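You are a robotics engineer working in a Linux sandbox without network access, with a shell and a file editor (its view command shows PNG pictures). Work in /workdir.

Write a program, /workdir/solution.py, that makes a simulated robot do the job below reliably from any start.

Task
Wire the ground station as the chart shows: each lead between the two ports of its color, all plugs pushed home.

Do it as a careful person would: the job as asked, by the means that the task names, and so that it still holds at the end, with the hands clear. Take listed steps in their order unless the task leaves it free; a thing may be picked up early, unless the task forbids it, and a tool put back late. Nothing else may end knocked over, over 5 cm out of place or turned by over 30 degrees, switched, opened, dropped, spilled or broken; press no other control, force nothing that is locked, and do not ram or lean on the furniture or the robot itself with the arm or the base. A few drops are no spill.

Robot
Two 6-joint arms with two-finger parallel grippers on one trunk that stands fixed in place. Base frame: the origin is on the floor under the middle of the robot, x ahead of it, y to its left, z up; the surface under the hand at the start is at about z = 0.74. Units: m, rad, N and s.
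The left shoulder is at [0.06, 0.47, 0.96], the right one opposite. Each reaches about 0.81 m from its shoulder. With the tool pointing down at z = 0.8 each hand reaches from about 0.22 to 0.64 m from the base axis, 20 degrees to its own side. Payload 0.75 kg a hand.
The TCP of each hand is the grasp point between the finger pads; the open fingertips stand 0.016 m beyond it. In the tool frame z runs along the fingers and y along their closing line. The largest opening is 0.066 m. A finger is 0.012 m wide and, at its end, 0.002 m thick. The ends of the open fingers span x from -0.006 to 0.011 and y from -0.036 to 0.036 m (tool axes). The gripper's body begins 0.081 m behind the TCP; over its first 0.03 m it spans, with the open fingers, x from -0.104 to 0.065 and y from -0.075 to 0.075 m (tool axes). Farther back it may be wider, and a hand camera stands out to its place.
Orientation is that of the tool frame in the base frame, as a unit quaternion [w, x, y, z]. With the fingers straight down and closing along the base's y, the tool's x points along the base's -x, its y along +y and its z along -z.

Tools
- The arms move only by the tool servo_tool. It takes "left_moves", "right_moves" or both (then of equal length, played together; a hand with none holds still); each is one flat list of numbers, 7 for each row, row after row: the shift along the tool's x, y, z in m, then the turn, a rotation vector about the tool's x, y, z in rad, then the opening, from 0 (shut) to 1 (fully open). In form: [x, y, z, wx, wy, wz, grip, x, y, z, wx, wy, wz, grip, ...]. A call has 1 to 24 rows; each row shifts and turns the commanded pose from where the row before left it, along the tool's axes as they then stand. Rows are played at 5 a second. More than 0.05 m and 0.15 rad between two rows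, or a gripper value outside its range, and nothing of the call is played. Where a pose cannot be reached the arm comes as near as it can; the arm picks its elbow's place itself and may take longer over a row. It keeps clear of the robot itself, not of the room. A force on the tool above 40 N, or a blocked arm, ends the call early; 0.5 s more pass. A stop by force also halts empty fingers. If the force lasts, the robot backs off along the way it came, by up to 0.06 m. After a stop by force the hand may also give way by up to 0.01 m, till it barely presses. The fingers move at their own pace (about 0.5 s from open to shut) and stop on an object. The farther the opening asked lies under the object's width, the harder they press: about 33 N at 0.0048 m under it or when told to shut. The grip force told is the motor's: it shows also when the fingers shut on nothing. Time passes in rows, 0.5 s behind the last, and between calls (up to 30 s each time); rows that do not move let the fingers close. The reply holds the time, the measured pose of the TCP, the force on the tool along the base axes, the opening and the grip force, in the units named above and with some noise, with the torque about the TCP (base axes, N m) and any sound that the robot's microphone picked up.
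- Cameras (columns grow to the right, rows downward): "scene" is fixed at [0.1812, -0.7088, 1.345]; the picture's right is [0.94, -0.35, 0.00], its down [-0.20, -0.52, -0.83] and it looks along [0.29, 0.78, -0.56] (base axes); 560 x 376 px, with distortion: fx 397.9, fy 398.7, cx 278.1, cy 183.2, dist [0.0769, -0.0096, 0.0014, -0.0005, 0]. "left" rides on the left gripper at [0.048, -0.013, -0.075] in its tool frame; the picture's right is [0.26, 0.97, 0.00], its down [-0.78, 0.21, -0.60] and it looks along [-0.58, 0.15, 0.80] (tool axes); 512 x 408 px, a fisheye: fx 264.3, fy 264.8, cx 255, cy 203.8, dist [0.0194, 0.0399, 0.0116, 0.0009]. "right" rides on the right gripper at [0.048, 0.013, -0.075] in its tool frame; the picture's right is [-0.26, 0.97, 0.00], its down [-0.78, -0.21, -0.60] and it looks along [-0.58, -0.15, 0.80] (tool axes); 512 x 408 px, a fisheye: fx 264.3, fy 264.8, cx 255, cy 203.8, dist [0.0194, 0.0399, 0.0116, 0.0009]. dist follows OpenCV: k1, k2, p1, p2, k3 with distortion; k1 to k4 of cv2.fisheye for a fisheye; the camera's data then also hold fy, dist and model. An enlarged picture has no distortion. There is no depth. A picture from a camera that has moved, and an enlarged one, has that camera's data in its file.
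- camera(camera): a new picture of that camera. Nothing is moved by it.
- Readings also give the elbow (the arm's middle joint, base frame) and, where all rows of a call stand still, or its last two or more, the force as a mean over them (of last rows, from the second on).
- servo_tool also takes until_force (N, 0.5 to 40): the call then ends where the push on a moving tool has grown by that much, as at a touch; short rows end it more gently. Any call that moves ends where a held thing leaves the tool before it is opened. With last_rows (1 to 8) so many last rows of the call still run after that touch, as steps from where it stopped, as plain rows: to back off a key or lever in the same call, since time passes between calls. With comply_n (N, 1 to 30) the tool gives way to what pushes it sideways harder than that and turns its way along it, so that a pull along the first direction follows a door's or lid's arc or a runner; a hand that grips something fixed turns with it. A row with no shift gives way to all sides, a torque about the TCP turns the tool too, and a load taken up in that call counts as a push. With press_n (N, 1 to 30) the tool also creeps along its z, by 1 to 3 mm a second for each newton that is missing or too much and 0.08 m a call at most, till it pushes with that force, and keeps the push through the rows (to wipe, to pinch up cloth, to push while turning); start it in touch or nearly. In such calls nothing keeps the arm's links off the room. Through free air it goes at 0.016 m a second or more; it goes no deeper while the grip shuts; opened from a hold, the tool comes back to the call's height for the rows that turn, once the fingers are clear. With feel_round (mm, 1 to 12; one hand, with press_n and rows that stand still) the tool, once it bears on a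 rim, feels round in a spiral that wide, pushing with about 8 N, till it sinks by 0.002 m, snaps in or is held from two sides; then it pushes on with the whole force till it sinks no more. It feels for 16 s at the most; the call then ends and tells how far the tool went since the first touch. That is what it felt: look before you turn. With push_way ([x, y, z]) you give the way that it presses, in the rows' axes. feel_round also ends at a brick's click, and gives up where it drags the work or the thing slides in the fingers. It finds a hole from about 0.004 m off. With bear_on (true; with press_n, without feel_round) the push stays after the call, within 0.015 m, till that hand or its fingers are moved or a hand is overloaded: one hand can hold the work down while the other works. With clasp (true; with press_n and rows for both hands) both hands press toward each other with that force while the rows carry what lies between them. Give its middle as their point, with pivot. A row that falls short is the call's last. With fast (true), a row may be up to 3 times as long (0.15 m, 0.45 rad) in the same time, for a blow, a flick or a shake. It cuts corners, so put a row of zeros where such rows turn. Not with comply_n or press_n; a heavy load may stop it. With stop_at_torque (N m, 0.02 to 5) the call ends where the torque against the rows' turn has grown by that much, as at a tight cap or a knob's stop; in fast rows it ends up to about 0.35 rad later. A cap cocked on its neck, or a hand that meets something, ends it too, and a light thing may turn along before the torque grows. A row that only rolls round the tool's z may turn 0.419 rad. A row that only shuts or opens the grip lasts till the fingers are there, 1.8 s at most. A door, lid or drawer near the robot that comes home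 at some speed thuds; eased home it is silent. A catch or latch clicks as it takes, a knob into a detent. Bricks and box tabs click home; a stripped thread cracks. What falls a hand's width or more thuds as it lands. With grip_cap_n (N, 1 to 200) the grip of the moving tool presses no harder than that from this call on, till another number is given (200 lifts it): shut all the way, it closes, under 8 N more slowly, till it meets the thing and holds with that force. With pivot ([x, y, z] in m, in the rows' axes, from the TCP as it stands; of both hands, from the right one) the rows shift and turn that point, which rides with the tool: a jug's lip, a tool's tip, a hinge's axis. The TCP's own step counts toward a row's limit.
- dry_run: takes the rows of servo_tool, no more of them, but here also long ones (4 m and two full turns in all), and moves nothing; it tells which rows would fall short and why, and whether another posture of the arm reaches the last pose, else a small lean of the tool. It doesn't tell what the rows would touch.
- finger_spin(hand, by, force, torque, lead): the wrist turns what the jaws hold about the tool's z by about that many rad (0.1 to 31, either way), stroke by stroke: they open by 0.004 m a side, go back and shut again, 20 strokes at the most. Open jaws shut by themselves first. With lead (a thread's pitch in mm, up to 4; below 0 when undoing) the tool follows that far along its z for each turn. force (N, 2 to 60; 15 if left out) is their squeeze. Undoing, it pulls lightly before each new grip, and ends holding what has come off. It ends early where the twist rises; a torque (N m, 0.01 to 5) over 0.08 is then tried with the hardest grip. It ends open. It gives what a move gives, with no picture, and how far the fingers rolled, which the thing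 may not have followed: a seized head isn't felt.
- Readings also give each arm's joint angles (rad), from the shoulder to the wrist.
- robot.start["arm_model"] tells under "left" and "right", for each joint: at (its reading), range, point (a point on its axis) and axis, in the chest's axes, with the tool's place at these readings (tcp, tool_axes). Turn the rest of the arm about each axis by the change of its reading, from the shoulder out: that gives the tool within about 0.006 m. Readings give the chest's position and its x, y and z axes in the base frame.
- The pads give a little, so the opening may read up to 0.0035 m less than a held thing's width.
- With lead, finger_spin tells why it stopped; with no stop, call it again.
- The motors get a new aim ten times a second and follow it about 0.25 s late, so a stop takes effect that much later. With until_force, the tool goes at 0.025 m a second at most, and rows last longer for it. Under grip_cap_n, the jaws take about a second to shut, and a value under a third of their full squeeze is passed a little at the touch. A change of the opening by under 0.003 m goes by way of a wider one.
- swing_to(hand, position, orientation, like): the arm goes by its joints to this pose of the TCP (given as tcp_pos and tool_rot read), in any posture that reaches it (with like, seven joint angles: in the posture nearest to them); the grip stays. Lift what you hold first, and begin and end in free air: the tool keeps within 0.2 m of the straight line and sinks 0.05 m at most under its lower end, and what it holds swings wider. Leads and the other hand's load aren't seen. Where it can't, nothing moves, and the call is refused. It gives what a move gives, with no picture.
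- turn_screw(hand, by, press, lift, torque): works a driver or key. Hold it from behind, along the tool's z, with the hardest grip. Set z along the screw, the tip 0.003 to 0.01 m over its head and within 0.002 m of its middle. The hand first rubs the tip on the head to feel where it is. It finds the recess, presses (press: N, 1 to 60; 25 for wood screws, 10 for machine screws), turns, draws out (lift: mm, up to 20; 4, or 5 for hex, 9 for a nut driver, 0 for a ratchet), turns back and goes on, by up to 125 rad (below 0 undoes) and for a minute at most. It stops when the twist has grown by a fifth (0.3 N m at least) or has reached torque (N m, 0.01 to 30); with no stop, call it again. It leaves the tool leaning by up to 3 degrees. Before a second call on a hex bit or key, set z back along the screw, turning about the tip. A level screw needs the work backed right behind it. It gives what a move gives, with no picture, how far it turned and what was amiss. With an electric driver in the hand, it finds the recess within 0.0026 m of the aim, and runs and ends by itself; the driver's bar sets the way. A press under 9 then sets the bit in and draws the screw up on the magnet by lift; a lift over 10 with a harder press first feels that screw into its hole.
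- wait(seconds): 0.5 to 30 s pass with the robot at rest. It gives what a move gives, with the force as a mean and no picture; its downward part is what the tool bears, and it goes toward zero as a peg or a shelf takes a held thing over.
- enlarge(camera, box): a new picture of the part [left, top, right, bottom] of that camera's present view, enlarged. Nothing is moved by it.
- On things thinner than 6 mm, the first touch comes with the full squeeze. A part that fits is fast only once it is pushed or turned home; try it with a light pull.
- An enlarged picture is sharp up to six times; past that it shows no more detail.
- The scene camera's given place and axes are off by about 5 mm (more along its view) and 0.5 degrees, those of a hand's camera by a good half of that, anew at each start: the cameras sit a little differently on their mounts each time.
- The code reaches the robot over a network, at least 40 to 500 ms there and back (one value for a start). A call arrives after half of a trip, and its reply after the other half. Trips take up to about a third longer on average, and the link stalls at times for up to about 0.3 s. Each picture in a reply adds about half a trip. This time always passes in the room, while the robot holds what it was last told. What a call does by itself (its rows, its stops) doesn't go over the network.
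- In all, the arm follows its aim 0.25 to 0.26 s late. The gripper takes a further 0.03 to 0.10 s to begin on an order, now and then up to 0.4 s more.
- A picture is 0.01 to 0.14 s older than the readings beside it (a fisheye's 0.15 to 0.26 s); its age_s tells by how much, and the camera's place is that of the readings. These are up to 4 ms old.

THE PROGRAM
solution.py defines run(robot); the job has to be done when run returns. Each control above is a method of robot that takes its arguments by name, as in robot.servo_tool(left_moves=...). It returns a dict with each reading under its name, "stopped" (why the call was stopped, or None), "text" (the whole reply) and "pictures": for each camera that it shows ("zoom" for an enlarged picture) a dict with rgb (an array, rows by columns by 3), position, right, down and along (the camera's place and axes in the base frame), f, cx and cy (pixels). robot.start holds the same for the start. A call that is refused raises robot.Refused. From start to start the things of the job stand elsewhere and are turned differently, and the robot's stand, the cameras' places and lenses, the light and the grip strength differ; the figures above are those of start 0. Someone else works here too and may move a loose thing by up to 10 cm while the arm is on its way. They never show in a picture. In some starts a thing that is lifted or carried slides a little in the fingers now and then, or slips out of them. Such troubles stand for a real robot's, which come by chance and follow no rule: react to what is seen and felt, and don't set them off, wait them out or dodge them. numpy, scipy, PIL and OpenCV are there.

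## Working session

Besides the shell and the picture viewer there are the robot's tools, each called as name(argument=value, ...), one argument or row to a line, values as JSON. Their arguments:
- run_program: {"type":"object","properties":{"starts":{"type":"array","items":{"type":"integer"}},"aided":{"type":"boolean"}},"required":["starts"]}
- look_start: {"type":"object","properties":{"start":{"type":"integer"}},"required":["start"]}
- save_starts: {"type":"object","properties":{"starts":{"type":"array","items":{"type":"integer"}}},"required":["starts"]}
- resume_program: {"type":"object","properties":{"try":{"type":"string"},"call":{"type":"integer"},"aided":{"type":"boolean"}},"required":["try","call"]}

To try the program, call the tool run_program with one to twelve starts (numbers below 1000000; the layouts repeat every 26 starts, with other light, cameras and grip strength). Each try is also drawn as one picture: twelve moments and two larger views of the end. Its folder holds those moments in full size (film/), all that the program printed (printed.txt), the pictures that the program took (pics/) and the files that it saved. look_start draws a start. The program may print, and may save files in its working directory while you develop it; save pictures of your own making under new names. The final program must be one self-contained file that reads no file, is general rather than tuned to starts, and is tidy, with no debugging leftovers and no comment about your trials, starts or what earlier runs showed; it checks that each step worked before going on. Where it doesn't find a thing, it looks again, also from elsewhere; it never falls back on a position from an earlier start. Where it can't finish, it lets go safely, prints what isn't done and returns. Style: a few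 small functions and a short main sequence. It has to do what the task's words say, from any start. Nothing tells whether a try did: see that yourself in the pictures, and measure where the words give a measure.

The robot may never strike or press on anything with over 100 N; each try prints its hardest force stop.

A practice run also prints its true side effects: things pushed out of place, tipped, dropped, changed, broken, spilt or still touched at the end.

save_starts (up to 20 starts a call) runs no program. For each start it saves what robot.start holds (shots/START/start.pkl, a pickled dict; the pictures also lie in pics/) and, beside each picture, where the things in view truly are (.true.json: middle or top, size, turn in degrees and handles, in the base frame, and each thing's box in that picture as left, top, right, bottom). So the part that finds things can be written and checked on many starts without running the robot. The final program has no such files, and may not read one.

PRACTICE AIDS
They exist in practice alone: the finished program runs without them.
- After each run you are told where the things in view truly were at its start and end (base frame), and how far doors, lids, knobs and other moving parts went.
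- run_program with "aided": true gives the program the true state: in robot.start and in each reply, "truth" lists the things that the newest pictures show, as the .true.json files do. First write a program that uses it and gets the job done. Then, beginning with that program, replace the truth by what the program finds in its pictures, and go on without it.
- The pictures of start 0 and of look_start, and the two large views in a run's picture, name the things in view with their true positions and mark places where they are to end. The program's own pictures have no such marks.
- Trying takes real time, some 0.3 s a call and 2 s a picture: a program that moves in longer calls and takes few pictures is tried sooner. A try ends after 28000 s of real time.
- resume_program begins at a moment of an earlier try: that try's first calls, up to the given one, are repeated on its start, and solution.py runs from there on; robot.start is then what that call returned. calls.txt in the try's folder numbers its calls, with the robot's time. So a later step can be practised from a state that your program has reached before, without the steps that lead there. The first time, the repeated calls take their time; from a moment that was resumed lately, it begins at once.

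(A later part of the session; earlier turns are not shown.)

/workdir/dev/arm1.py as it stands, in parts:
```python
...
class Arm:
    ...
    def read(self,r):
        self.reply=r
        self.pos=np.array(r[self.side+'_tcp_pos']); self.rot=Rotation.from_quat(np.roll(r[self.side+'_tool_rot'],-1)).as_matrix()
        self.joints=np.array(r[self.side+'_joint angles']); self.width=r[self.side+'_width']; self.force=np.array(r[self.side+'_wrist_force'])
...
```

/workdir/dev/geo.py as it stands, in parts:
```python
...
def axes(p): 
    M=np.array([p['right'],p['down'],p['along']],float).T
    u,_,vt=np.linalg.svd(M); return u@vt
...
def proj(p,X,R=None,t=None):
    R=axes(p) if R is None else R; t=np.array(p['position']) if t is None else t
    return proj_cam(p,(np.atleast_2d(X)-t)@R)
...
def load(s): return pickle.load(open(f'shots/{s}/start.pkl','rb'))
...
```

run_program(
  starts=[0,1,18,20],
  aided=true,
)

```text
start 0: the program ran to its end; ended at 47 s after 48 calls; force stops 0; side effects: none; picture: runs/010_start0/film.png
truly, at the start (base frame, m): red lead middle [0.43, 0.129, 0.744]; red plug middle [0.488, 0.363, 0.746], turned 177.0 degrees; red plug middle [0.369, -0.104, 0.746], turned 178.0 degrees; blue lead middle [0.315, -0.03, 0.743]; blue plug middle [0.33, 0.217, 0.746], turned 177.0 degrees; blue plug middle [0.303, -0.277, 0.746], turned 177.0 degrees; yellow lead middle [0.439, -0.002, 0.743]; yellow plug middle [0.417, 0.247, 0.746], turned -179.0 degrees; yellow plug middle [0.458, -0.251, 0.746], turned -176.0 degrees; green lead middle [0.284, 0.059, 0.743]; green plug middle [0.311, 0.308, 0.746], turned 174.0 degrees; green plug middle [0.256, -0.189, 0.746], turned 174.0 degrees; blue stick end middle [0.395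, 0.415, 0.759], turned -90.0 degrees; blue stick end middle [0.445, 0.415, 0.759], turned -90.0 degrees; peg block middle [0.42, 0.415, 0.747], turned -90.0 degrees; wiring chart middle [0.706, 0.129, 0.923], turned -89.0 degrees
truly, at the end (base frame, m): red lead middle [0.43, 0.129, 0.744]; red plug middle [0.488, 0.363, 0.746], turned 177.0 degrees; red plug middle [0.369, -0.104, 0.746], turned 178.0 degrees; blue lead middle [0.315, -0.03, 0.743]; blue plug middle [0.33, 0.217, 0.746], turned 177.0 degrees; blue plug middle [0.303, -0.277, 0.746], turned 177.0 degrees; yellow lead middle [0.439, -0.002, 0.743]; yellow plug middle [0.417, 0.247, 0.746], turned -179.0 degrees; yellow plug middle [0.458, -0.251, 0.746], turned -176.0 degrees; green lead middle [0.284, 0.059, 0.743]; green plug middle [0.311, 0.308, 0.746], turned 174.0 degrees; green plug middle [0.256, -0.189, 0.746], turned 174.0 degrees; blue stick end middle [0.395, 0.415, 0.759], turned -90.0 degrees; stick gimbal middle [0.38, 0.485, 0.762], turned -90.0 degrees; peg block middle [0.42, 0.415, 0.747], turned -90.0 degrees; blue stick end middle [0.445, 0.415, 0.759], turned -90.0 degrees
off 0.0
left 0.24 [0.4221 0.2366 0.8026] [ 0.73  0.39  0.    2.1  -0.99  0.4   1.6 ]
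left 0.24 [0.4577 0.2372 0.8027] [ 0.66  0.45  0.    1.99 -0.87  0.41  1.42]
left 0.24 [0.4444 0.2379 0.7866] [ 0.76  0.51  0.    2.16 -1.85  0.53  2.49]
left 0.085 [0.4209 0.0877 0.8029] [ 0.97  0.65  0.    1.6  -0.69  0.71  1.47]
left 0.085 [0.4589 0.0863 0.8036] [ 0.91  0.71  0.    1.47 -0.64  0.73  1.34]
left 0.085 [0.4443 0.0834 0.7868] [ 1.01  0.74  0.    1.63 -1.21  0.69  1.97]
right -0.24 [ 0.4211 -0.2351  0.8024] [ 0.73  0.39  0.    2.1  -0.98  0.4   1.6 ]
right -0.24 [ 0.4571 -0.238   0.8008] [ 0.66  0.45  0.    2.   -0.86  0.4   1.42]
right -0.24 [ 0.4437 -0.2382  0.7859] [ 0.76  0.51  0.    2.16 -1.85  0.53  2.5 ]
right -0.07 [ 0.4213 -0.0713  0.8022] [ 0.99  0.69  0.    1.52 -0.67  0.75  1.46]
right -0.07 [ 0.46   -0.0707  0.8012] [ 0.93  0.75  0.    1.4  -0.62  0.76  1.34]
right -0.07 [ 0.4442 -0.0684  0.7873] [ 1.03  0.77  0.    1.57 -1.17  0.71  1.93]

start 1: the program ran to its end; ended at 51 s after 48 calls; force stops 0; side effects: none; picture: runs/010_start1/film.png
truly, at the start (base frame, m): red lead middle [0.318, 0.121, 0.743]; red plug middle [0.291, 0.364, 0.746], turned -173.0 degrees; red plug middle [0.377, -0.113, 0.746], turned -150.0 degrees; blue lead middle [0.357, -0.007, 0.743]; blue plug middle [0.313, 0.225, 0.75], turned -163.0 degrees; blue plug middle [0.357, -0.243, 0.746], turned -175.0 degrees; yellow lead middle [0.457, 0.023, 0.743]; yellow plug middle [0.477, 0.272, 0.746], turned 175.0 degrees; yellow plug middle [0.436, -0.226, 0.746], turned 175.0 degrees; green lead middle [0.242, 0.0, 0.743]; green plug middle [0.248, 0.25, 0.746], turned 179.0 degrees; green plug middle [0.236, -0.25, 0.746], turned 179.0 degrees; blue stick end middle [0.395, 0.415, 0.759], turned -90.0 degrees; peg block middle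 [0.42, 0.415, 0.747], turned -90.0 degrees; stick gimbal middle [0.38, 0.485, 0.762], turned -90.0 degrees
truly, at the end (base frame, m): red lead middle [0.318, 0.121, 0.743]; red plug middle [0.291, 0.364, 0.746], turned -173.0 degrees; red plug middle [0.377, -0.113, 0.746], turned -150.0 degrees; blue lead middle [0.357, -0.007, 0.743]; blue plug middle [0.313, 0.225, 0.75], turned -163.0 degrees; blue plug middle [0.357, -0.243, 0.746], turned -175.0 degrees; yellow lead middle [0.457, 0.023, 0.743]; yellow plug middle [0.477, 0.272, 0.746], turned 175.0 degrees; yellow plug middle [0.436, -0.226, 0.746], turned 175.0 degrees; green lead middle [0.242, 0.0, 0.743]; green plug middle [0.248, 0.25, 0.746], turned 179.0 degrees; green plug middle [0.236, -0.25, 0.746], turned 179.0 degrees; blue stick end middle [0.395, 0.415, 0.759], turned -90.0 degrees; stick gimbal middle [0.38, 0.485, 0.762], turned -90.0 degrees; peg block middle [0.42, 0.415, 0.747], turned -90.0 degrees; blue stick end middle [0.445, 0.415, 0.759], turned -90.0 degrees
off 0.0
left 0.24 [0.4201 0.2347 0.8015] [ 0.73  0.39  0.    2.1  -0.97  0.4   1.58]
left 0.24 [0.4574 0.2379 0.8026] [ 0.66  0.45  0.    1.99 -0.86  0.41  1.41]
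left 0.24 [0.4438 0.2375 0.7853] [ 0.76  0.51  0.    2.16 -1.85  0.52  2.49]
left 0.085 [0.4191 0.0862 0.8017] [ 0.98  0.65  0.    1.59 -0.68  0.71  1.47]
left 0.085 [0.4569 0.0852 0.8017] [ 0.91  0.71  0.    1.47 -0.63  0.72  1.34]
left 0.085 [0.4445 0.0836 0.7864] [ 1.01  0.74  0.    1.63 -1.22  0.69  1.98]
right -0.24 [ 0.4219 -0.2365  0.8023] [ 0.73  0.39  0.    2.1  -0.98  0.41  1.6 ]
right -0.24 [ 0.4589 -0.2376  0.8028] [ 0.66  0.45  0.    1.99 -0.86  0.41  1.41]
right -0.24 [ 0.4444 -0.2369  0.7853] [ 0.76  0.51  0.    2.16 -1.86  0.53  2.5 ]
right -0.07 [ 0.4228 -0.0716  0.8017] [ 0.99  0.69  0.    1.52 -0.68  0.74  1.46]
right -0.07 [ 0.4598 -0.0716  0.8016] [ 0.93  0.75  0.    1.4  -0.62  0.76  1.34]
right -0.07 [ 0.4444 -0.0682  0.7866] [ 1.03  0.77  0.    1.57 -1.18  0.72  1.93]

start 18: the program ran to its end; ended at 54 s after 54 calls; force stops 0; side effects: none; picture: runs/010_start18/film.png
truly, at the start (base frame, m): red lead middle [0.447, -0.027, 0.744]; red plug middle [0.49, 0.216, 0.746], turned 166.0 degrees; red plug middle [0.445, -0.273, 0.746], turned -172.0 degrees; blue lead middle [0.411, -0.128, 0.744]; blue plug middle [0.467, 0.109, 0.746], turned 165.0 degrees; blue plug middle [0.351, -0.363, 0.746], turned 171.0 degrees; yellow lead middle [0.393, -0.04, 0.744]; yellow plug middle [0.321, 0.198, 0.746], turned -167.0 degrees; yellow plug middle [0.461, -0.277, 0.746], turned -172.0 degrees; green lead middle [0.226, -0.118, 0.743]; green plug middle [0.227, 0.133, 0.746], turned 180.0 degrees; green plug middle [0.225, -0.367, 0.746], turned 180.0 degrees; blue stick end middle [0.395, 0.315, 0.759], turned -90.0 degrees; blue stick end middle [0.445, 0.315, 0.759], turned -90.0 degrees; peg block middle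 [0.42, 0.315, 0.747], turned -90.0 degrees; stick gimbal middle [0.38, 0.385, 0.762], turned -90.0 degrees
truly, at the end (base frame, m): red lead middle [0.447, -0.027, 0.744]; red plug middle [0.49, 0.216, 0.746], turned 166.0 degrees; red plug middle [0.445, -0.273, 0.746], turned -172.0 degrees; blue lead middle [0.411, -0.128, 0.744]; blue plug middle [0.467, 0.109, 0.746], turned 165.0 degrees; blue plug middle [0.351, -0.363, 0.746], turned 171.0 degrees; yellow lead middle [0.393, -0.04, 0.744]; yellow plug middle [0.321, 0.198, 0.746], turned -167.0 degrees; yellow plug middle [0.461, -0.277, 0.746], turned -172.0 degrees; green lead middle [0.226, -0.118, 0.743]; green plug middle [0.227, 0.133, 0.746], turned 180.0 degrees; green plug middle [0.225, -0.367, 0.746], turned 180.0 degrees; stick gimbal middle [0.38, 0.385, 0.762], turned -90.0 degrees; lithium cell middle [0.285, 0.478, 0.757], turned -90.0 degrees; blue stick end middle [0.395, 0.315, 0.759], turned -90.0 degrees; peg block middle [0.42, 0.315, 0.747], turned -90.0 degrees
off -0.09999999999999998
left 0.24 [0.4228 0.1349 0.8059] [ 0.9   0.55  0.    1.79 -0.77  0.59  1.51]
left 0.24 [0.4583 0.1378 0.8032] [ 0.84  0.6   0.    1.68 -0.7   0.6   1.37]
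left 0.24 [0.4438 0.1383 0.7866] [ 0.94  0.64  0.    1.85 -1.42  0.61  2.16]
left 0.085 [ 0.4229 -0.0128  0.8033] [ 1.03  0.8   0.    1.33 -0.58  0.61  1.52]
left 0.085 [ 0.4593 -0.0166  0.803 ] [ 0.98  0.87  0.    1.18 -0.5   0.65  1.38]
left 0.085 [ 0.4436 -0.0167  0.7861] [ 1.08  0.89  0.    1.32 -1.15  0.63  2.06]
right -0.24 [ 0.4223 -0.3347  0.8046] [ 0.47  0.27  0.    2.33 -1.28  0.23  1.69]
right -0.24 [ 0.4572 -0.3353  0.8003] [ 0.42  0.35  0.    2.2  -1.07  0.22  1.43]
right -0.24 [ 0.4441 -0.3368  0.785 ] [ 0.5   0.43  0.    2.39 -2.39  0.52  2.84]
right -0.07 [ 0.4203 -0.1723  0.8003] [ 0.86  0.5   0.    1.91 -0.85  0.53  1.56]
right -0.07 [ 0.458  -0.1706  0.8012] [ 0.79  0.55  0.    1.79 -0.76  0.54  1.41]
right -0.07 [ 0.444  -0.1677  0.7862] [ 0.89  0.6   0.    1.95 -1.53  0.58  2.25]
right 0.085 [ 0.4225 -0.0197  0.7997] [ 1.    0.72  0.    1.48 -0.64  0.53  1.57]
right 0.085 [ 0.4604 -0.017   0.7994] [ 0.94  0.79  0.    1.35 -0.53  0.56  1.41]
right 0.085 [ 0.4446 -0.0129  0.7853] [ 1.05  0.83  0.    1.47 -1.27  0.58  2.19]

start 20: the program ran to its end; ended at 63 s after 54 calls; force stops 0; side effects: none; picture: runs/010_start20/film.png
truly, at the start (base frame, m): red lead middle [0.494, 0.183, 0.743]; red plug middle [0.515, 0.43, 0.746], turned 175.0 degrees; red plug middle [0.473, -0.064, 0.746], turned 175.0 degrees; blue lead middle [0.338, 0.115, 0.743]; blue plug middle [0.33, 0.362, 0.746], turned -178.0 degrees; blue plug middle [0.348, -0.133, 0.746], turned -178.0 degrees; yellow lead middle [0.423, 0.14, 0.743]; yellow plug middle [0.455, 0.388, 0.746], turned 172.0 degrees; yellow plug middle [0.389, -0.108, 0.746], turned 172.0 degrees; green lead middle [0.268, 0.103, 0.743]; green plug middle [0.245, 0.352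, 0.746], turned -175.0 degrees; green plug middle [0.291, -0.146, 0.746], turned -175.0 degrees; blue stick end middle [0.395, 0.515, 0.759], turned -90.0 degrees; blue stick end middle [0.445, 0.515, 0.759], turned -90.0 degrees; peg block middle [0.42, 0.515, 0.747], turned -90.0 degrees; stick gimbal middle [0.38, 0.585, 0.762], turned -90.0 degrees
truly, at the end (base frame, m): red lead middle [0.494, 0.183, 0.743]; red plug middle [0.515, 0.43, 0.746], turned 175.0 degrees; red plug middle [0.473, -0.064, 0.746], turned 175.0 degrees; blue lead middle [0.338, 0.115, 0.743]; blue plug middle [0.33, 0.362, 0.746], turned -178.0 degrees; blue plug middle [0.348, -0.133, 0.746], turned -178.0 degrees; yellow lead middle [0.423, 0.14, 0.743]; yellow plug middle [0.455, 0.388, 0.746], turned 172.0 degrees; yellow plug middle [0.389, -0.108, 0.746], turned 172.0 degrees; green lead middle [0.268, 0.103, 0.743]; green plug middle [0.245, 0.352, 0.746], turned -175.0 degrees; green plug middle [0.291, -0.146, 0.746], turned -175.0 degrees; blue stick end middle [0.395, 0.515, 0.759], turned -90.0 degrees; wire guard middle [0.363, -0.6, 0.833], turned -90.0 degrees; cracked propeller middle [0.363, -0.6, 0.806], turned -90.0 degrees; peg block middle [0.42, 0.515, 0.747], turned -90.0 degrees
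off 0.10000000000000003
left 0.24 [0.421  0.3369 0.8013] [ 0.47  0.28  0.    2.33 -1.32  0.24  1.72]
left 0.24 [0.458  0.338  0.8038] [ 0.42  0.34  0.    2.2  -1.04  0.23  1.39]
left 0.24 [0.4448 0.3384 0.7849] [ 0.5   0.43  0.    2.38 -2.39  0.52  2.83]
left 0.085 [0.4218 0.1878 0.8016] [ 0.83  0.47  0.    1.96 -0.88  0.51  1.57]
left 0.085 [0.4594 0.1857 0.8012] [ 0.76  0.53  0.    1.84 -0.79  0.51  1.41]
left 0.085 [0.4453 0.1845 0.7843] [ 0.87  0.58  0.    1.99 -1.59  0.57  2.29]
left -0.07 [0.4234 0.0345 0.801 ] [ 0.98  0.69  0.    1.55 -0.69  0.5   1.6 ]
left -0.07 [0.4597 0.0319 0.7995] [ 0.92  0.76  0.    1.42 -0.58  0.52  1.44]
left -0.07 [0.4439 0.0299 0.7833] [ 1.03  0.79  0.    1.55 -1.34  0.56  2.25]
right -0.24 [ 0.4221 -0.1359  0.8067] [ 0.9   0.54  0.    1.79 -0.77  0.59  1.51]
right -0.24 [ 0.459  -0.1397  0.8025] [ 0.83  0.6   0.    1.68 -0.7   0.6   1.37]
right -0.24 [ 0.4445 -0.1375  0.7874] [ 0.94  0.64  0.    1.84 -1.41  0.61  2.15]
right -0.07 [0.42   0.0271 0.8015] [ 1.05  0.83  0.    1.25 -0.57  0.65  1.52]
right -0.07 [0.4583 0.0288 0.8005] [ 0.99  0.91  0.    1.11 -0.49  0.68  1.38]
right -0.07 [0.4431 0.0326 0.7866] [ 1.09  0.93  0.    1.24 -1.09  0.66  2.  ]
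```

```bash
cd /workdir && cat > dev/show.py <<'E'
import sys,pickle,cv2,numpy as np
def montage(ims,cols,size,out,labels=None):
    tiles=[]; H=max(int(size*im.shape[0]/im.shape[1]) for im in ims); H=min(H,int(size*1.6))
    for i,im in enumerate(ims):
        if im.ndim==2: im=np.dstack([im]*3)
        im=np.clip(im,0,255).astype(np.uint8); s=min(size/im.shape[1],H/im.shape[0]); im=cv2.resize(im,None,fx=s,fy=s,interpolation=cv2.INTER_AREA if s<1 else cv2.INTER_CUBIC)
        c=np.zeros((H,size,3),np.uint8); c[:im.shape[0],:im.shape[1]]=im[:H,:size]
        if labels: cv2.putText(c,str(labels[i]),(4,15),0,0.5,(255,0,255),2)
        tiles.append(c)
    while len(tiles)%cols: tiles.append(tiles[0]*0)
    cv2.imwrite(out,np.vstack([np.hstack(tiles[i:i+cols]) for i in range(0,len(tiles),cols)])[:,:,::-1])
if __name__=='__main__':
    cols,size,tag=int(sys.argv[1]),int(sys.argv[2]),sys.argv[3]; ims=[]; labels=[]
    for run in sys.argv[4:]:
        for i,e in enumerate(pickle.load(open(f'runs/{run}/log.pkl','rb'))):
            if any(t in e['tag'] for t in tag.split(',')): ims.append(e['pic']['rgb'][::-1,::-1]); labels.append(f"{i} {e['side'][0]} {e['tag']}")
    montage(ims,cols,size,'v/g.png',labels)
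E
python3 dev/show.py 6 320 sweep,face 010_start18 010_start1
```

```text
(no output)
```

View /workdir/v/g.png

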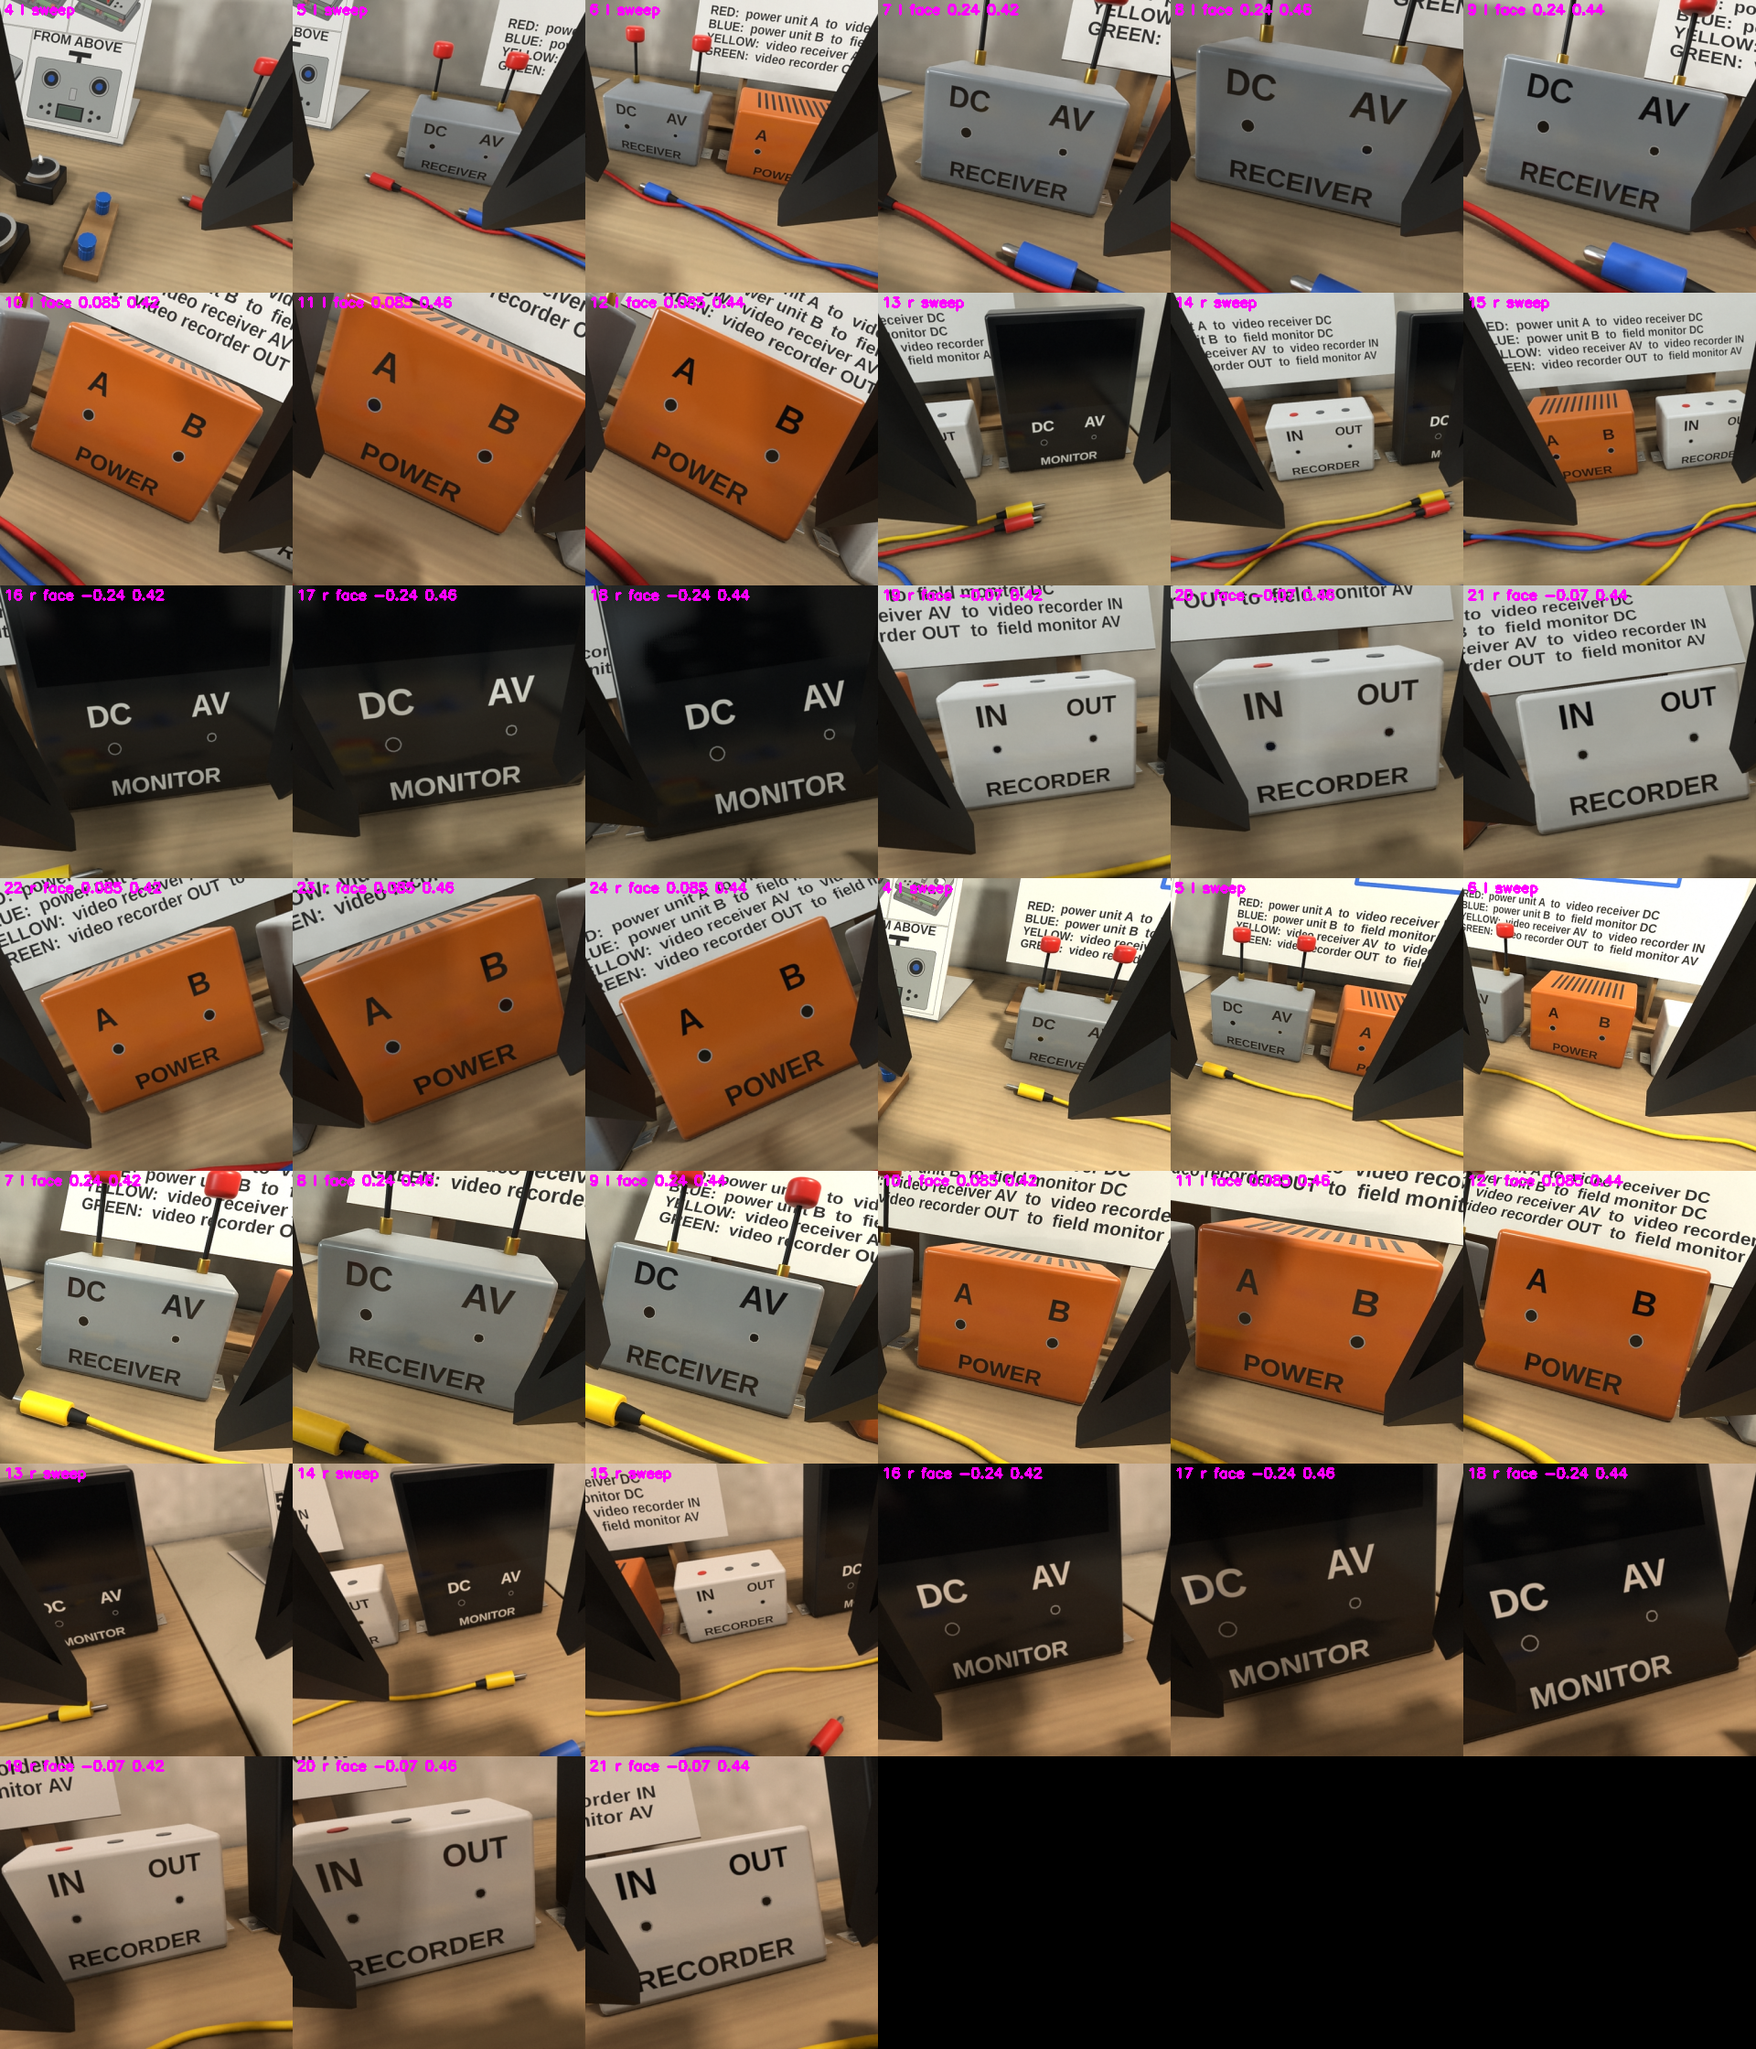

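```bash
mkdir -p /workdir/src && cd /workdir && cat > dev/f1.py <<'E'
import sys; sys.path.insert(0,'dev')
from geo import *
from show import montage
ims=[]
for run,off,idx in (('010_start0',0,(7,10,16,19)),('010_start18',-0.1,(7,10,16,19))):
    log=pickle.load(open(f'runs/{run}/log.pkl','rb'))
    for i in idx:
        e=log[i]; b=float(e['tag'].split()[1])+off
        u,v=np.meshgrid(np.arange(-65,65,0.25),np.arange(50,-50,-0.25))
        P=np.stack([0.53+0*u,b-u/1000,0.78+v/1000],-1)
        px=proj(e['pic'],P.reshape(-1,3)).reshape(*u.shape,2).astype(np.float32)
        im=cv2.remap(e['pic']['rgb'],px,None,cv2.INTER_CUBIC)
        for k in range(0,520,40): im[:,k]=im[:,k]*0.7
        for k in range(0,400,40): im[k]=im[k]*0.7
        ims.append(im)
montage(ims,4,480,'v/g.png')
print({k:v for k,v in e['pic'].items() if k!='rgb'})
print({k:v for k,v in log[0]['pic'].items() if k!='rgb'})
E
python3 dev/f1.py
```

```text
{'position': array([ 0.3414, -0.1591,  0.8409]), 'right': array([0.2304, 0.9644, 0.1304]), 'down': array([ 0.3682, -0.2103,  0.9056]), 'along': array([ 0.9007, -0.1606, -0.4036]), 'f': 544.8, 'cx': 171.2, 'cy': 201.8, 'age_s': 0.219}
{'position': array([0.2113, 0.2355, 1.0437]), 'right': array([-0.2518,  0.9678, -0.0009]), 'down': array([0.7755, 0.2023, 0.5979]), 'along': array([ 0.5789,  0.1499, -0.8015]), 'f': 264.3, 'cx': 255.0, 'cy': 203.8, 'fy': 264.8, 'dist': array([0.0194, 0.0399, 0.0116, 0.0009]), 'model': 'fisheye', 'age_s': 0.211}
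```

View /workdir/v/g.png

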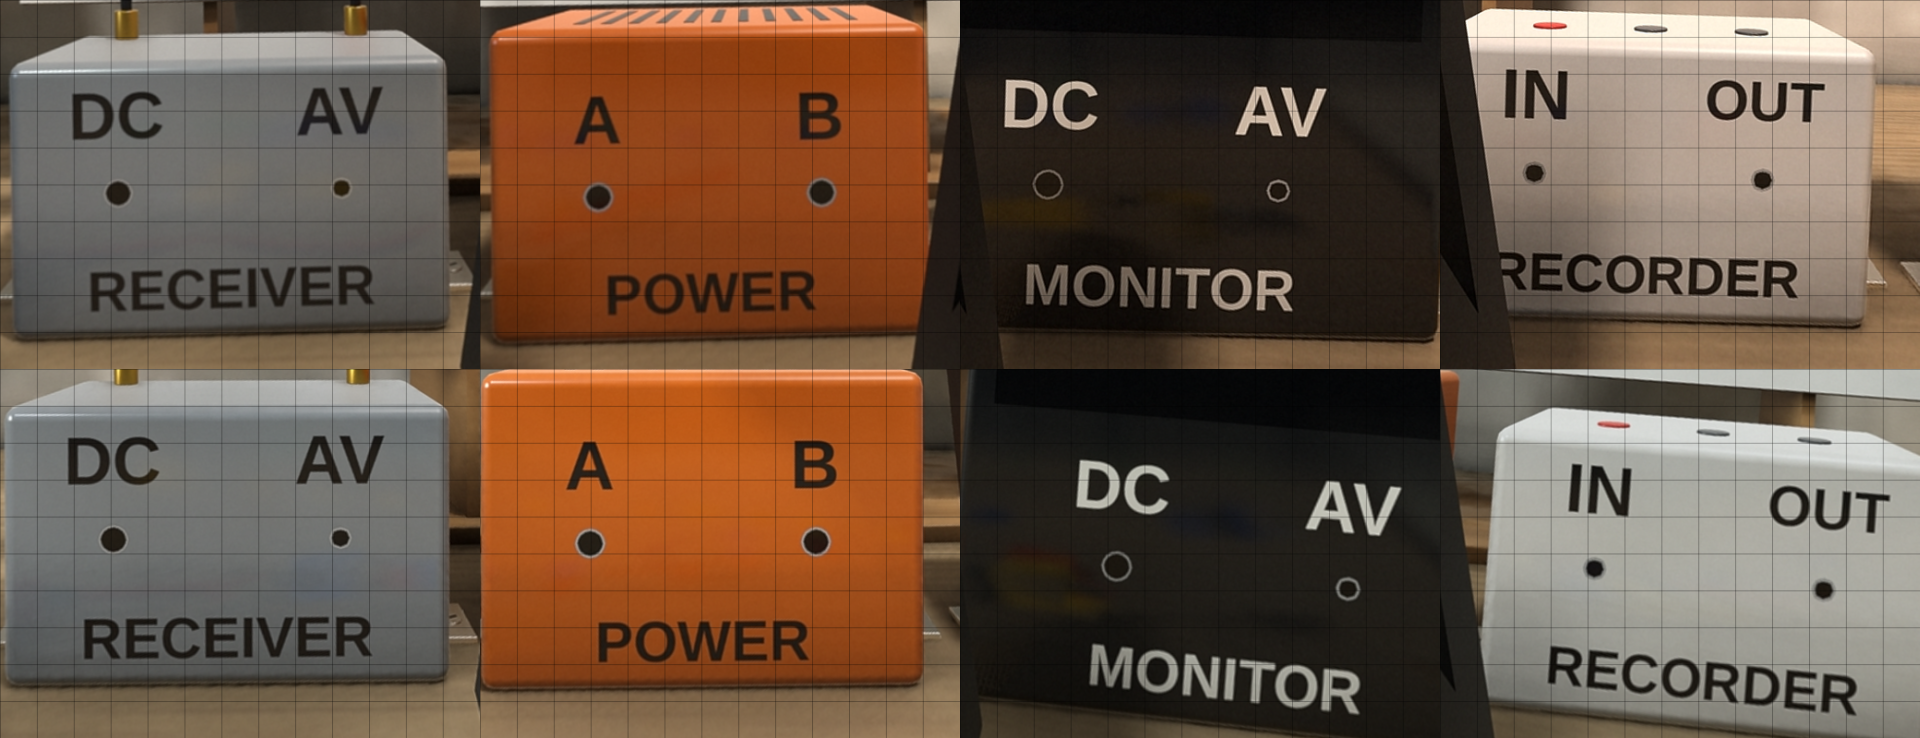

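```bash
cd /workdir && cat > src/a_head.py <<'E'
"""Wires the ground station: finds the boxes by their lettering, then plugs in the leads, one plug at a time."""
from dataclasses import dataclass, field

import cv2
import numpy as np
from scipy.optimize import least_squares
from scipy.spatial.transform import Rotation

# The chart: for each box, its ports from left to right with the colour of their lead.
CHART = {
    "RECEIVER": (("DC", "red"), ("AV", "yellow")),
    "POWER": (("A", "red"), ("B", "blue")),
    "RECORDER": (("IN", "yellow"), ("OUT", "green")),
    "MONITOR": (("DC", "blue"), ("AV", "green")),
}

# Sizes of the things, in m.
DESK = 0.74
PORT_HEIGHT, PORT_SPACING, LABEL_RISE, NAME_DROP = 0.04, 0.06, 0.0205, 0.026
WORD_SIZE = {
    "DC": (0.0248, 0.0127), "AV": (0.0233, 0.0127), "A": (0.0122, 0.0127), "B": (0.0114, 0.0127),
    "IN": (0.0165, 0.0127), "OUT": (0.031, 0.011), "RECEIVER": (0.076, 0.0108), "POWER": (0.056, 0.0108),
    "RECORDER": (0.081, 0.0103), "MONITOR": (0.0715, 0.0108),
}
BODY_RADIUS, BODY_LENGTH, BOOT_LENGTH = 0.0065, 0.026, 0.01
PIN_LENGTH = {"red": 0.01, "blue": 0.01, "yellow": 0.014, "green": 0.014}
HOLE_RADIUS = {"red": 0.00325, "blue": 0.00325, "yellow": 0.00225, "green": 0.00225}

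X, Y, Z = np.eye(3)


def turn(vector):
    return Rotation.from_rotvec(vector).as_matrix()


def turn_between(start, end):
    return Rotation.from_matrix(end @ start.T).as_rotvec()


def unit(vector):
    return vector / np.linalg.norm(vector)

E
cat > src/b_view.py <<'E'

# ---------------------------------------------------------------- pictures

class View:
    """A picture from a hand camera, with the camera's place as the arm reads it."""

    def __init__(self, picture):
        self.rgb = picture["rgb"]
        self.place = np.array(picture["position"], float)
        self.axes = np.array([picture[name] for name in ("right", "down", "along")], float)
        self.focal = np.array([picture["f"], picture.get("fy", picture["f"])])
        self.centre = np.array([picture["cx"], picture["cy"]])
        self.fisheye = picture["dist"] if picture.get("model") == "fisheye" else None

    def pixels(self, points):
        """Where points of the base frame show in the picture."""
        local = (points - self.place) @ self.axes.T
        across, depth = local[..., :2], local[..., 2:]
        if self.fisheye is None:
            return across / np.maximum(depth, 1e-4) * self.focal + self.centre
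        radius = np.linalg.norm(across, axis=-1, keepdims=True) + 1e-12
        angle = np.arctan2(radius, depth)
        bent = angle * np.polyval([*self.fisheye[::-1], 1], angle ** 2)
        return across / radius * bent * self.focal + self.centre

    def flatten(self, middle, right, down, half_size, step):
        """The picture laid on a plane, and the point that each of its cells stands for."""
        columns, rows = (np.arange(-round(half / step), round(half / step) + 1) * step for half in half_size)
        points = middle + columns[None, :, None] * right + rows[:, None, None] * down
        where = self.pixels(points).astype(np.float32)
        return cv2.remap(self.rgb, where, None, cv2.INTER_LINEAR, borderMode=cv2.BORDER_REPLICATE), points

E
cat > src/c_face.py <<'E'

# ---------------------------------------------------------------- the boxes

def face_marks(box):
    """The marks on a box's front as (word or hole radius, offset to the right, offset down)."""
    marks = [(box, 0.0, NAME_DROP)]
    for (label, colour), right in zip(CHART[box], (-PORT_SPACING / 2, PORT_SPACING / 2)):
        marks += [(label, right, -LABEL_RISE), (HOLE_RADIUS[colour], right, 0.0)]
    return marks


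def mark_pattern(box, mark, step):
    """How bright a mark is against the face around it, on a grid of the given step."""
    fine = 0.0001
    if isinstance(mark, str):
        ink = cv2.putText(np.zeros((200, 1000), np.uint8), mark, (30, 150), cv2.FONT_HERSHEY_SIMPLEX, 5, 1, 22)
        left, top, width, height = cv2.boundingRect(ink)
        size = np.rint(np.divide(WORD_SIZE[mark], fine)).astype(int)
        pattern = cv2.resize(ink[top:top + height, left:left + width].astype(np.float32), size)
        pattern *= 1 if box == "MONITOR" else -1
    else:
        cells = np.arange(-round(mark / fine) - 6, round(mark / fine) + 7) * fine
        radius = np.hypot(*np.meshgrid(cells, cells))
        rim, hole = (radius > mark) & (radius < mark + 0.0006), radius <= mark
        pattern = np.float32(rim if box == "MONITOR" else 0.3 * rim - hole)
    pattern = cv2.GaussianBlur(np.pad(pattern, 20), (0, 0), 0.4 * step / fine)
    size = np.array(pattern.shape[::-1])
    cells = 2 * (size * fine / step // 2).astype(int) + 1
    shift = (cells - 1) / 2 - (size - 1) / 2 * fine / step
    return cv2.warpAffine(pattern, np.c_[np.eye(2) * fine / step, shift], cells)


def face_pattern(box, step):
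    pattern = np.zeros((2 * round(0.036 / step) + 1, 2 * round(0.049 / step) + 1), np.float32)
    for mark, right, down in face_marks(box):
        part = mark_pattern(box, mark, step)
        shift = (np.subtract(pattern.shape, part.shape) / 2)[::-1] + np.divide((right, down), step)
        pattern += cv2.warpAffine(part, np.c_[np.eye(2), shift], pattern.shape[::-1])
    return pattern


def relief(brightness, fine, coarse):
    """The details of a picture between two sizes, in cells."""
    return cv2.GaussianBlur(brightness, (0, 0), fine) - cv2.GaussianBlur(brightness, (0, 0), coarse)


def best_match(brightness, points, pattern):
    """The score and the middle point of the place that looks most like the pattern."""
    scores = cv2.matchTemplate(brightness, pattern, cv2.TM_CCOEFF_NORMED)
    _, score, _, (column, row) = cv2.minMaxLoc(scores)
    return score, points[row + len(pattern) // 2, column + pattern.shape[1] // 2]


def spot_faces(view):
    """For each box, the score and the rough middle of the best match of its front in the view."""
    step, found = 0.001, {box: (0.0, None) for box in CHART}
    patterns = {box: relief(face_pattern(box, step), 1, 4) for box in CHART}
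    for distance in np.geomspace(0.17, 0.38, 21):
        for lean in (-0.07, 0, 0.07):
            middle = np.array([view.place[0] + distance, view.place[1], DESK + PORT_HEIGHT])
            flat, points = view.flatten(middle, turn(lean * X) @ -Y, turn(lean * X) @ -Z, (0.14, 0.07), step)
            details = relief(np.float32(flat.max(2)), 1, 4)
            for box, pattern in patterns.items():
                found[box] = max(found[box], best_match(details, points, pattern), key=lambda match: match[0])
    return found


def find_mark(view, box, mark, expected, skew, reach):
    """The score and the place of one mark, sought on the face within reach of where it is expected."""
    step = 0.0002
    pattern = mark_pattern(box, mark, step)
    flat, points = view.flatten(expected, skew @ -Y, skew @ -Z, np.array(pattern.shape[::-1]) * step / 2 + reach, step)
    return best_match(cv2.GaussianBlur(np.float32(flat.max(2)), (0, 0), 1), points, pattern)


def fit_face(view, box, middle):
    """The worst mark's score and the pose of a box's front as this view has it: its middle and its skew."""
    marks = face_marks(box)
    offsets = np.array([(0, -right, -down) for _, right, down in marks])
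    pose = np.r_[middle, 0, 0, 0]

    def places(pose):
        return pose[:3] + offsets @ turn(pose[3:]).T

    for reach in (0.007, 0.004, 0.002):
        scores, seen = zip(*(find_mark(view, box, mark, place, turn(pose[3:]), reach)
                             for (mark, _, _), place in zip(marks, places(pose))))
        seen = view.pixels(np.array(seen))
        pose = least_squares(lambda p: np.r_[(view.pixels(places(p)) - seen).ravel(), 5 * p[3:]], pose, loss="soft_l1").x
    DEBUG.update(seen=seen, res=view.pixels(places(pose)) - seen, scores=scores)
    return min(scores), pose[:3], turn(pose[3:])

DEBUG={}
E
cat > dev/f2.py <<'E'
import sys,pickle,time; sys.path.insert(0,'dev')
exec(''.join(open(f'src/{n}.py').read() for n in ('a_head','b_view','c_face')))
from show import montage
np.set_printoptions(precision=3,suppress=True,linewidth=200)
BY={'RECEIVER':0.24,'POWER':0.085,'RECORDER':-0.07,'MONITOR':-0.24}
montage([128+120*face_pattern(b,0.00025) for b in CHART],4,400,'v/g.png')
for run,off in (('010_start0',0),('010_start1',0),('010_start18',-0.1),('010_start20',0.1)):
    log=pickle.load(open(f'runs/{run}/log.pkl','rb'))
    for e in log:
        if e['tag']!='sweep': continue
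        t=time.time(); f=spot_faces(View(e['pic']))
        print(run[4:],e['side'][0],f"{e['pos'][1]:+.2f}",' | '.join(f"{b[:4]} {s:.2f} {np.rint((p-[0.53,BY[b]+off,0.78])*1000).astype(int)}" for b,(s,p) in f.items()),f'{time.time()-t:.1f}')
E
python3 dev/f2.py
```

```text
start0 l +0.30 RECE 0.55 [ 4 -1 -3] | POWE 0.27 [  4 155  -2] | RECO 0.24 [-44 314  24] | MONI 0.29 [104 580  -5] 0.6
start0 l +0.18 RECE 0.68 [-7 -1 -2] | POWE 0.38 [-7  2  2] | RECO 0.32 [ -7 312  -1] | MONI 0.22 [  4 481 -13] 0.6
start0 l +0.06 RECE 0.40 [  -3 -155   -4] | POWE 0.82 [-3  0 -4] | RECO 0.34 [ -3 155  -4] | MONI 0.22 [ 18 326 -26] 0.6
start0 r -0.30 RECE 0.19 [ -78 -455   -4] | POWE 0.21 [  49 -322   -9] | RECO 0.21 [ -27 -194   24] | MONI 0.63 [ 3  5 10] 0.6
start0 r -0.18 RECE 0.23 [ -62 -406  -26] | POWE 0.23 [ -53 -265  -34] | RECO 0.25 [-69 -89 -18] | MONI 0.74 [3 6 5] 0.6
start0 r -0.06 RECE 0.33 [   6 -306    4] | POWE 0.35 [   6 -149    4] | RECO 0.67 [6 7 4] | MONI 0.22 [-82 275 -18] 0.5
start1 l +0.30 RECE 0.59 [-7 -3 -6] | POWE 0.32 [ -7 152  -5] | RECO 0.27 [ -7 303  -6] | MONI 0.23 [-53 502  11] 0.5
start1 l +0.18 RECE 0.79 [ -8  -4 -10] | POWE 0.40 [-18   0  -2] | RECO 0.38 [ -8 309  -9] | MONI 0.24 [-78 441  -3] 0.6
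start1 l +0.06 RECE 0.40 [  -5 -158  -13] | POWE 0.84 [ -5  -3 -13] | RECO 0.32 [ -5 150 -13] | MONI 0.19 [-60 324  11] 0.6
start1 r -0.30 RECE 0.22 [   3 -466   20] | POWE 0.22 [   3 -311   -2] | RECO 0.22 [ 119 -125   32] | MONI 0.77 [-7 11 14] 0.5
start1 r -0.18 RECE 0.24 [ 120 -487   28] | POWE 0.26 [ 120 -322   26] | RECO 0.24 [ 120 -182   27] | MONI 0.77 [-6 15 11] 0.5
start1 r -0.06 RECE 0.37 [  -4 -298    9] | POWE 0.36 [  -4 -140    9] | RECO 0.80 [-4 14  9] | MONI 0.20 [ 41 194 -26] 0.5
start18 l +0.30 RECE 0.23 [ 14 223  13] | POWE 0.25 [ 75 366 -22] | RECO 0.25 [ 49 519  -7] | MONI 0.24 [ 49 701   4] 0.5
start18 l +0.18 RECE 0.78 [-6  5  9] | POWE 0.34 [ -6 160   9] | RECO 0.38 [ -6 318   9] | MONI 0.22 [-76 581 -23] 0.6
start18 l +0.06 RECE 0.63 [-13   0  12] | POWE 0.49 [-3  5  7] | RECO 0.30 [-13 307  12] | MONI 0.22 [-65 469  32] 0.6
start18 r -0.30 RECE 0.23 [ -61 -355  -28] | POWE 0.26 [ -69 -181  -20] | RECO 0.25 [-61 -25 -28] | MONI 0.74 [-7 -4 -5] 0.6
start18 r -0.18 RECE 0.32 [  -8 -311   -2] | POWE 0.36 [  -8 -159   -3] | RECO 0.79 [-8 -4 -3] | MONI 0.26 [-78 124 -22] 0.5
start18 r -0.07 RECE 0.32 [  -5 -157   -4] | POWE 0.66 [-5 -2 -5] | RECO 0.27 [ -5 154  -4] | MONI 0.21 [ 17 322  -9] 0.5
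start20 l +0.30 RECE 0.75 [ 3 -1 -2] | POWE 0.35 [  3 154  -2] | RECO 0.34 [  3 311  -2] | MONI 0.26 [ 37 405  27] 0.5
start20 l +0.18 RECE 0.37 [   4 -157   -1] | POWE 0.84 [ 4 -2 -2] | RECO 0.34 [ 14 152  -9] | MONI 0.21 [ 38 323 -31] 0.5
start20 l +0.06 RECE 0.33 [   7 -315   -4] | POWE 0.33 [   7 -157   -4] | RECO 0.69 [ 7 -2 -4] | MONI 0.20 [-66 101  -2] 0.5
start20 r -0.30 RECE 0.16 [  74 -629   16] | POWE 0.20 [  88 -410  -18] | RECO 0.16 [ -71 -370   -5] | MONI 0.15 [ 117 -203   16] 0.5
start20 r -0.18 RECE 0.22 [ -18 -474   -1] | POWE 0.20 [  -8 -321   -9] | RECO 0.20 [   3 -173  -16] | MONI 0.82 [-8  3  1] 0.5
start20 r -0.06 RECE 0.22 [ -69 -385   -4] | POWE 0.20 [  26 -178  -37] | RECO 0.45 [-7  3  2] | MONI 0.84 [ 4  2 -1] 0.5
```

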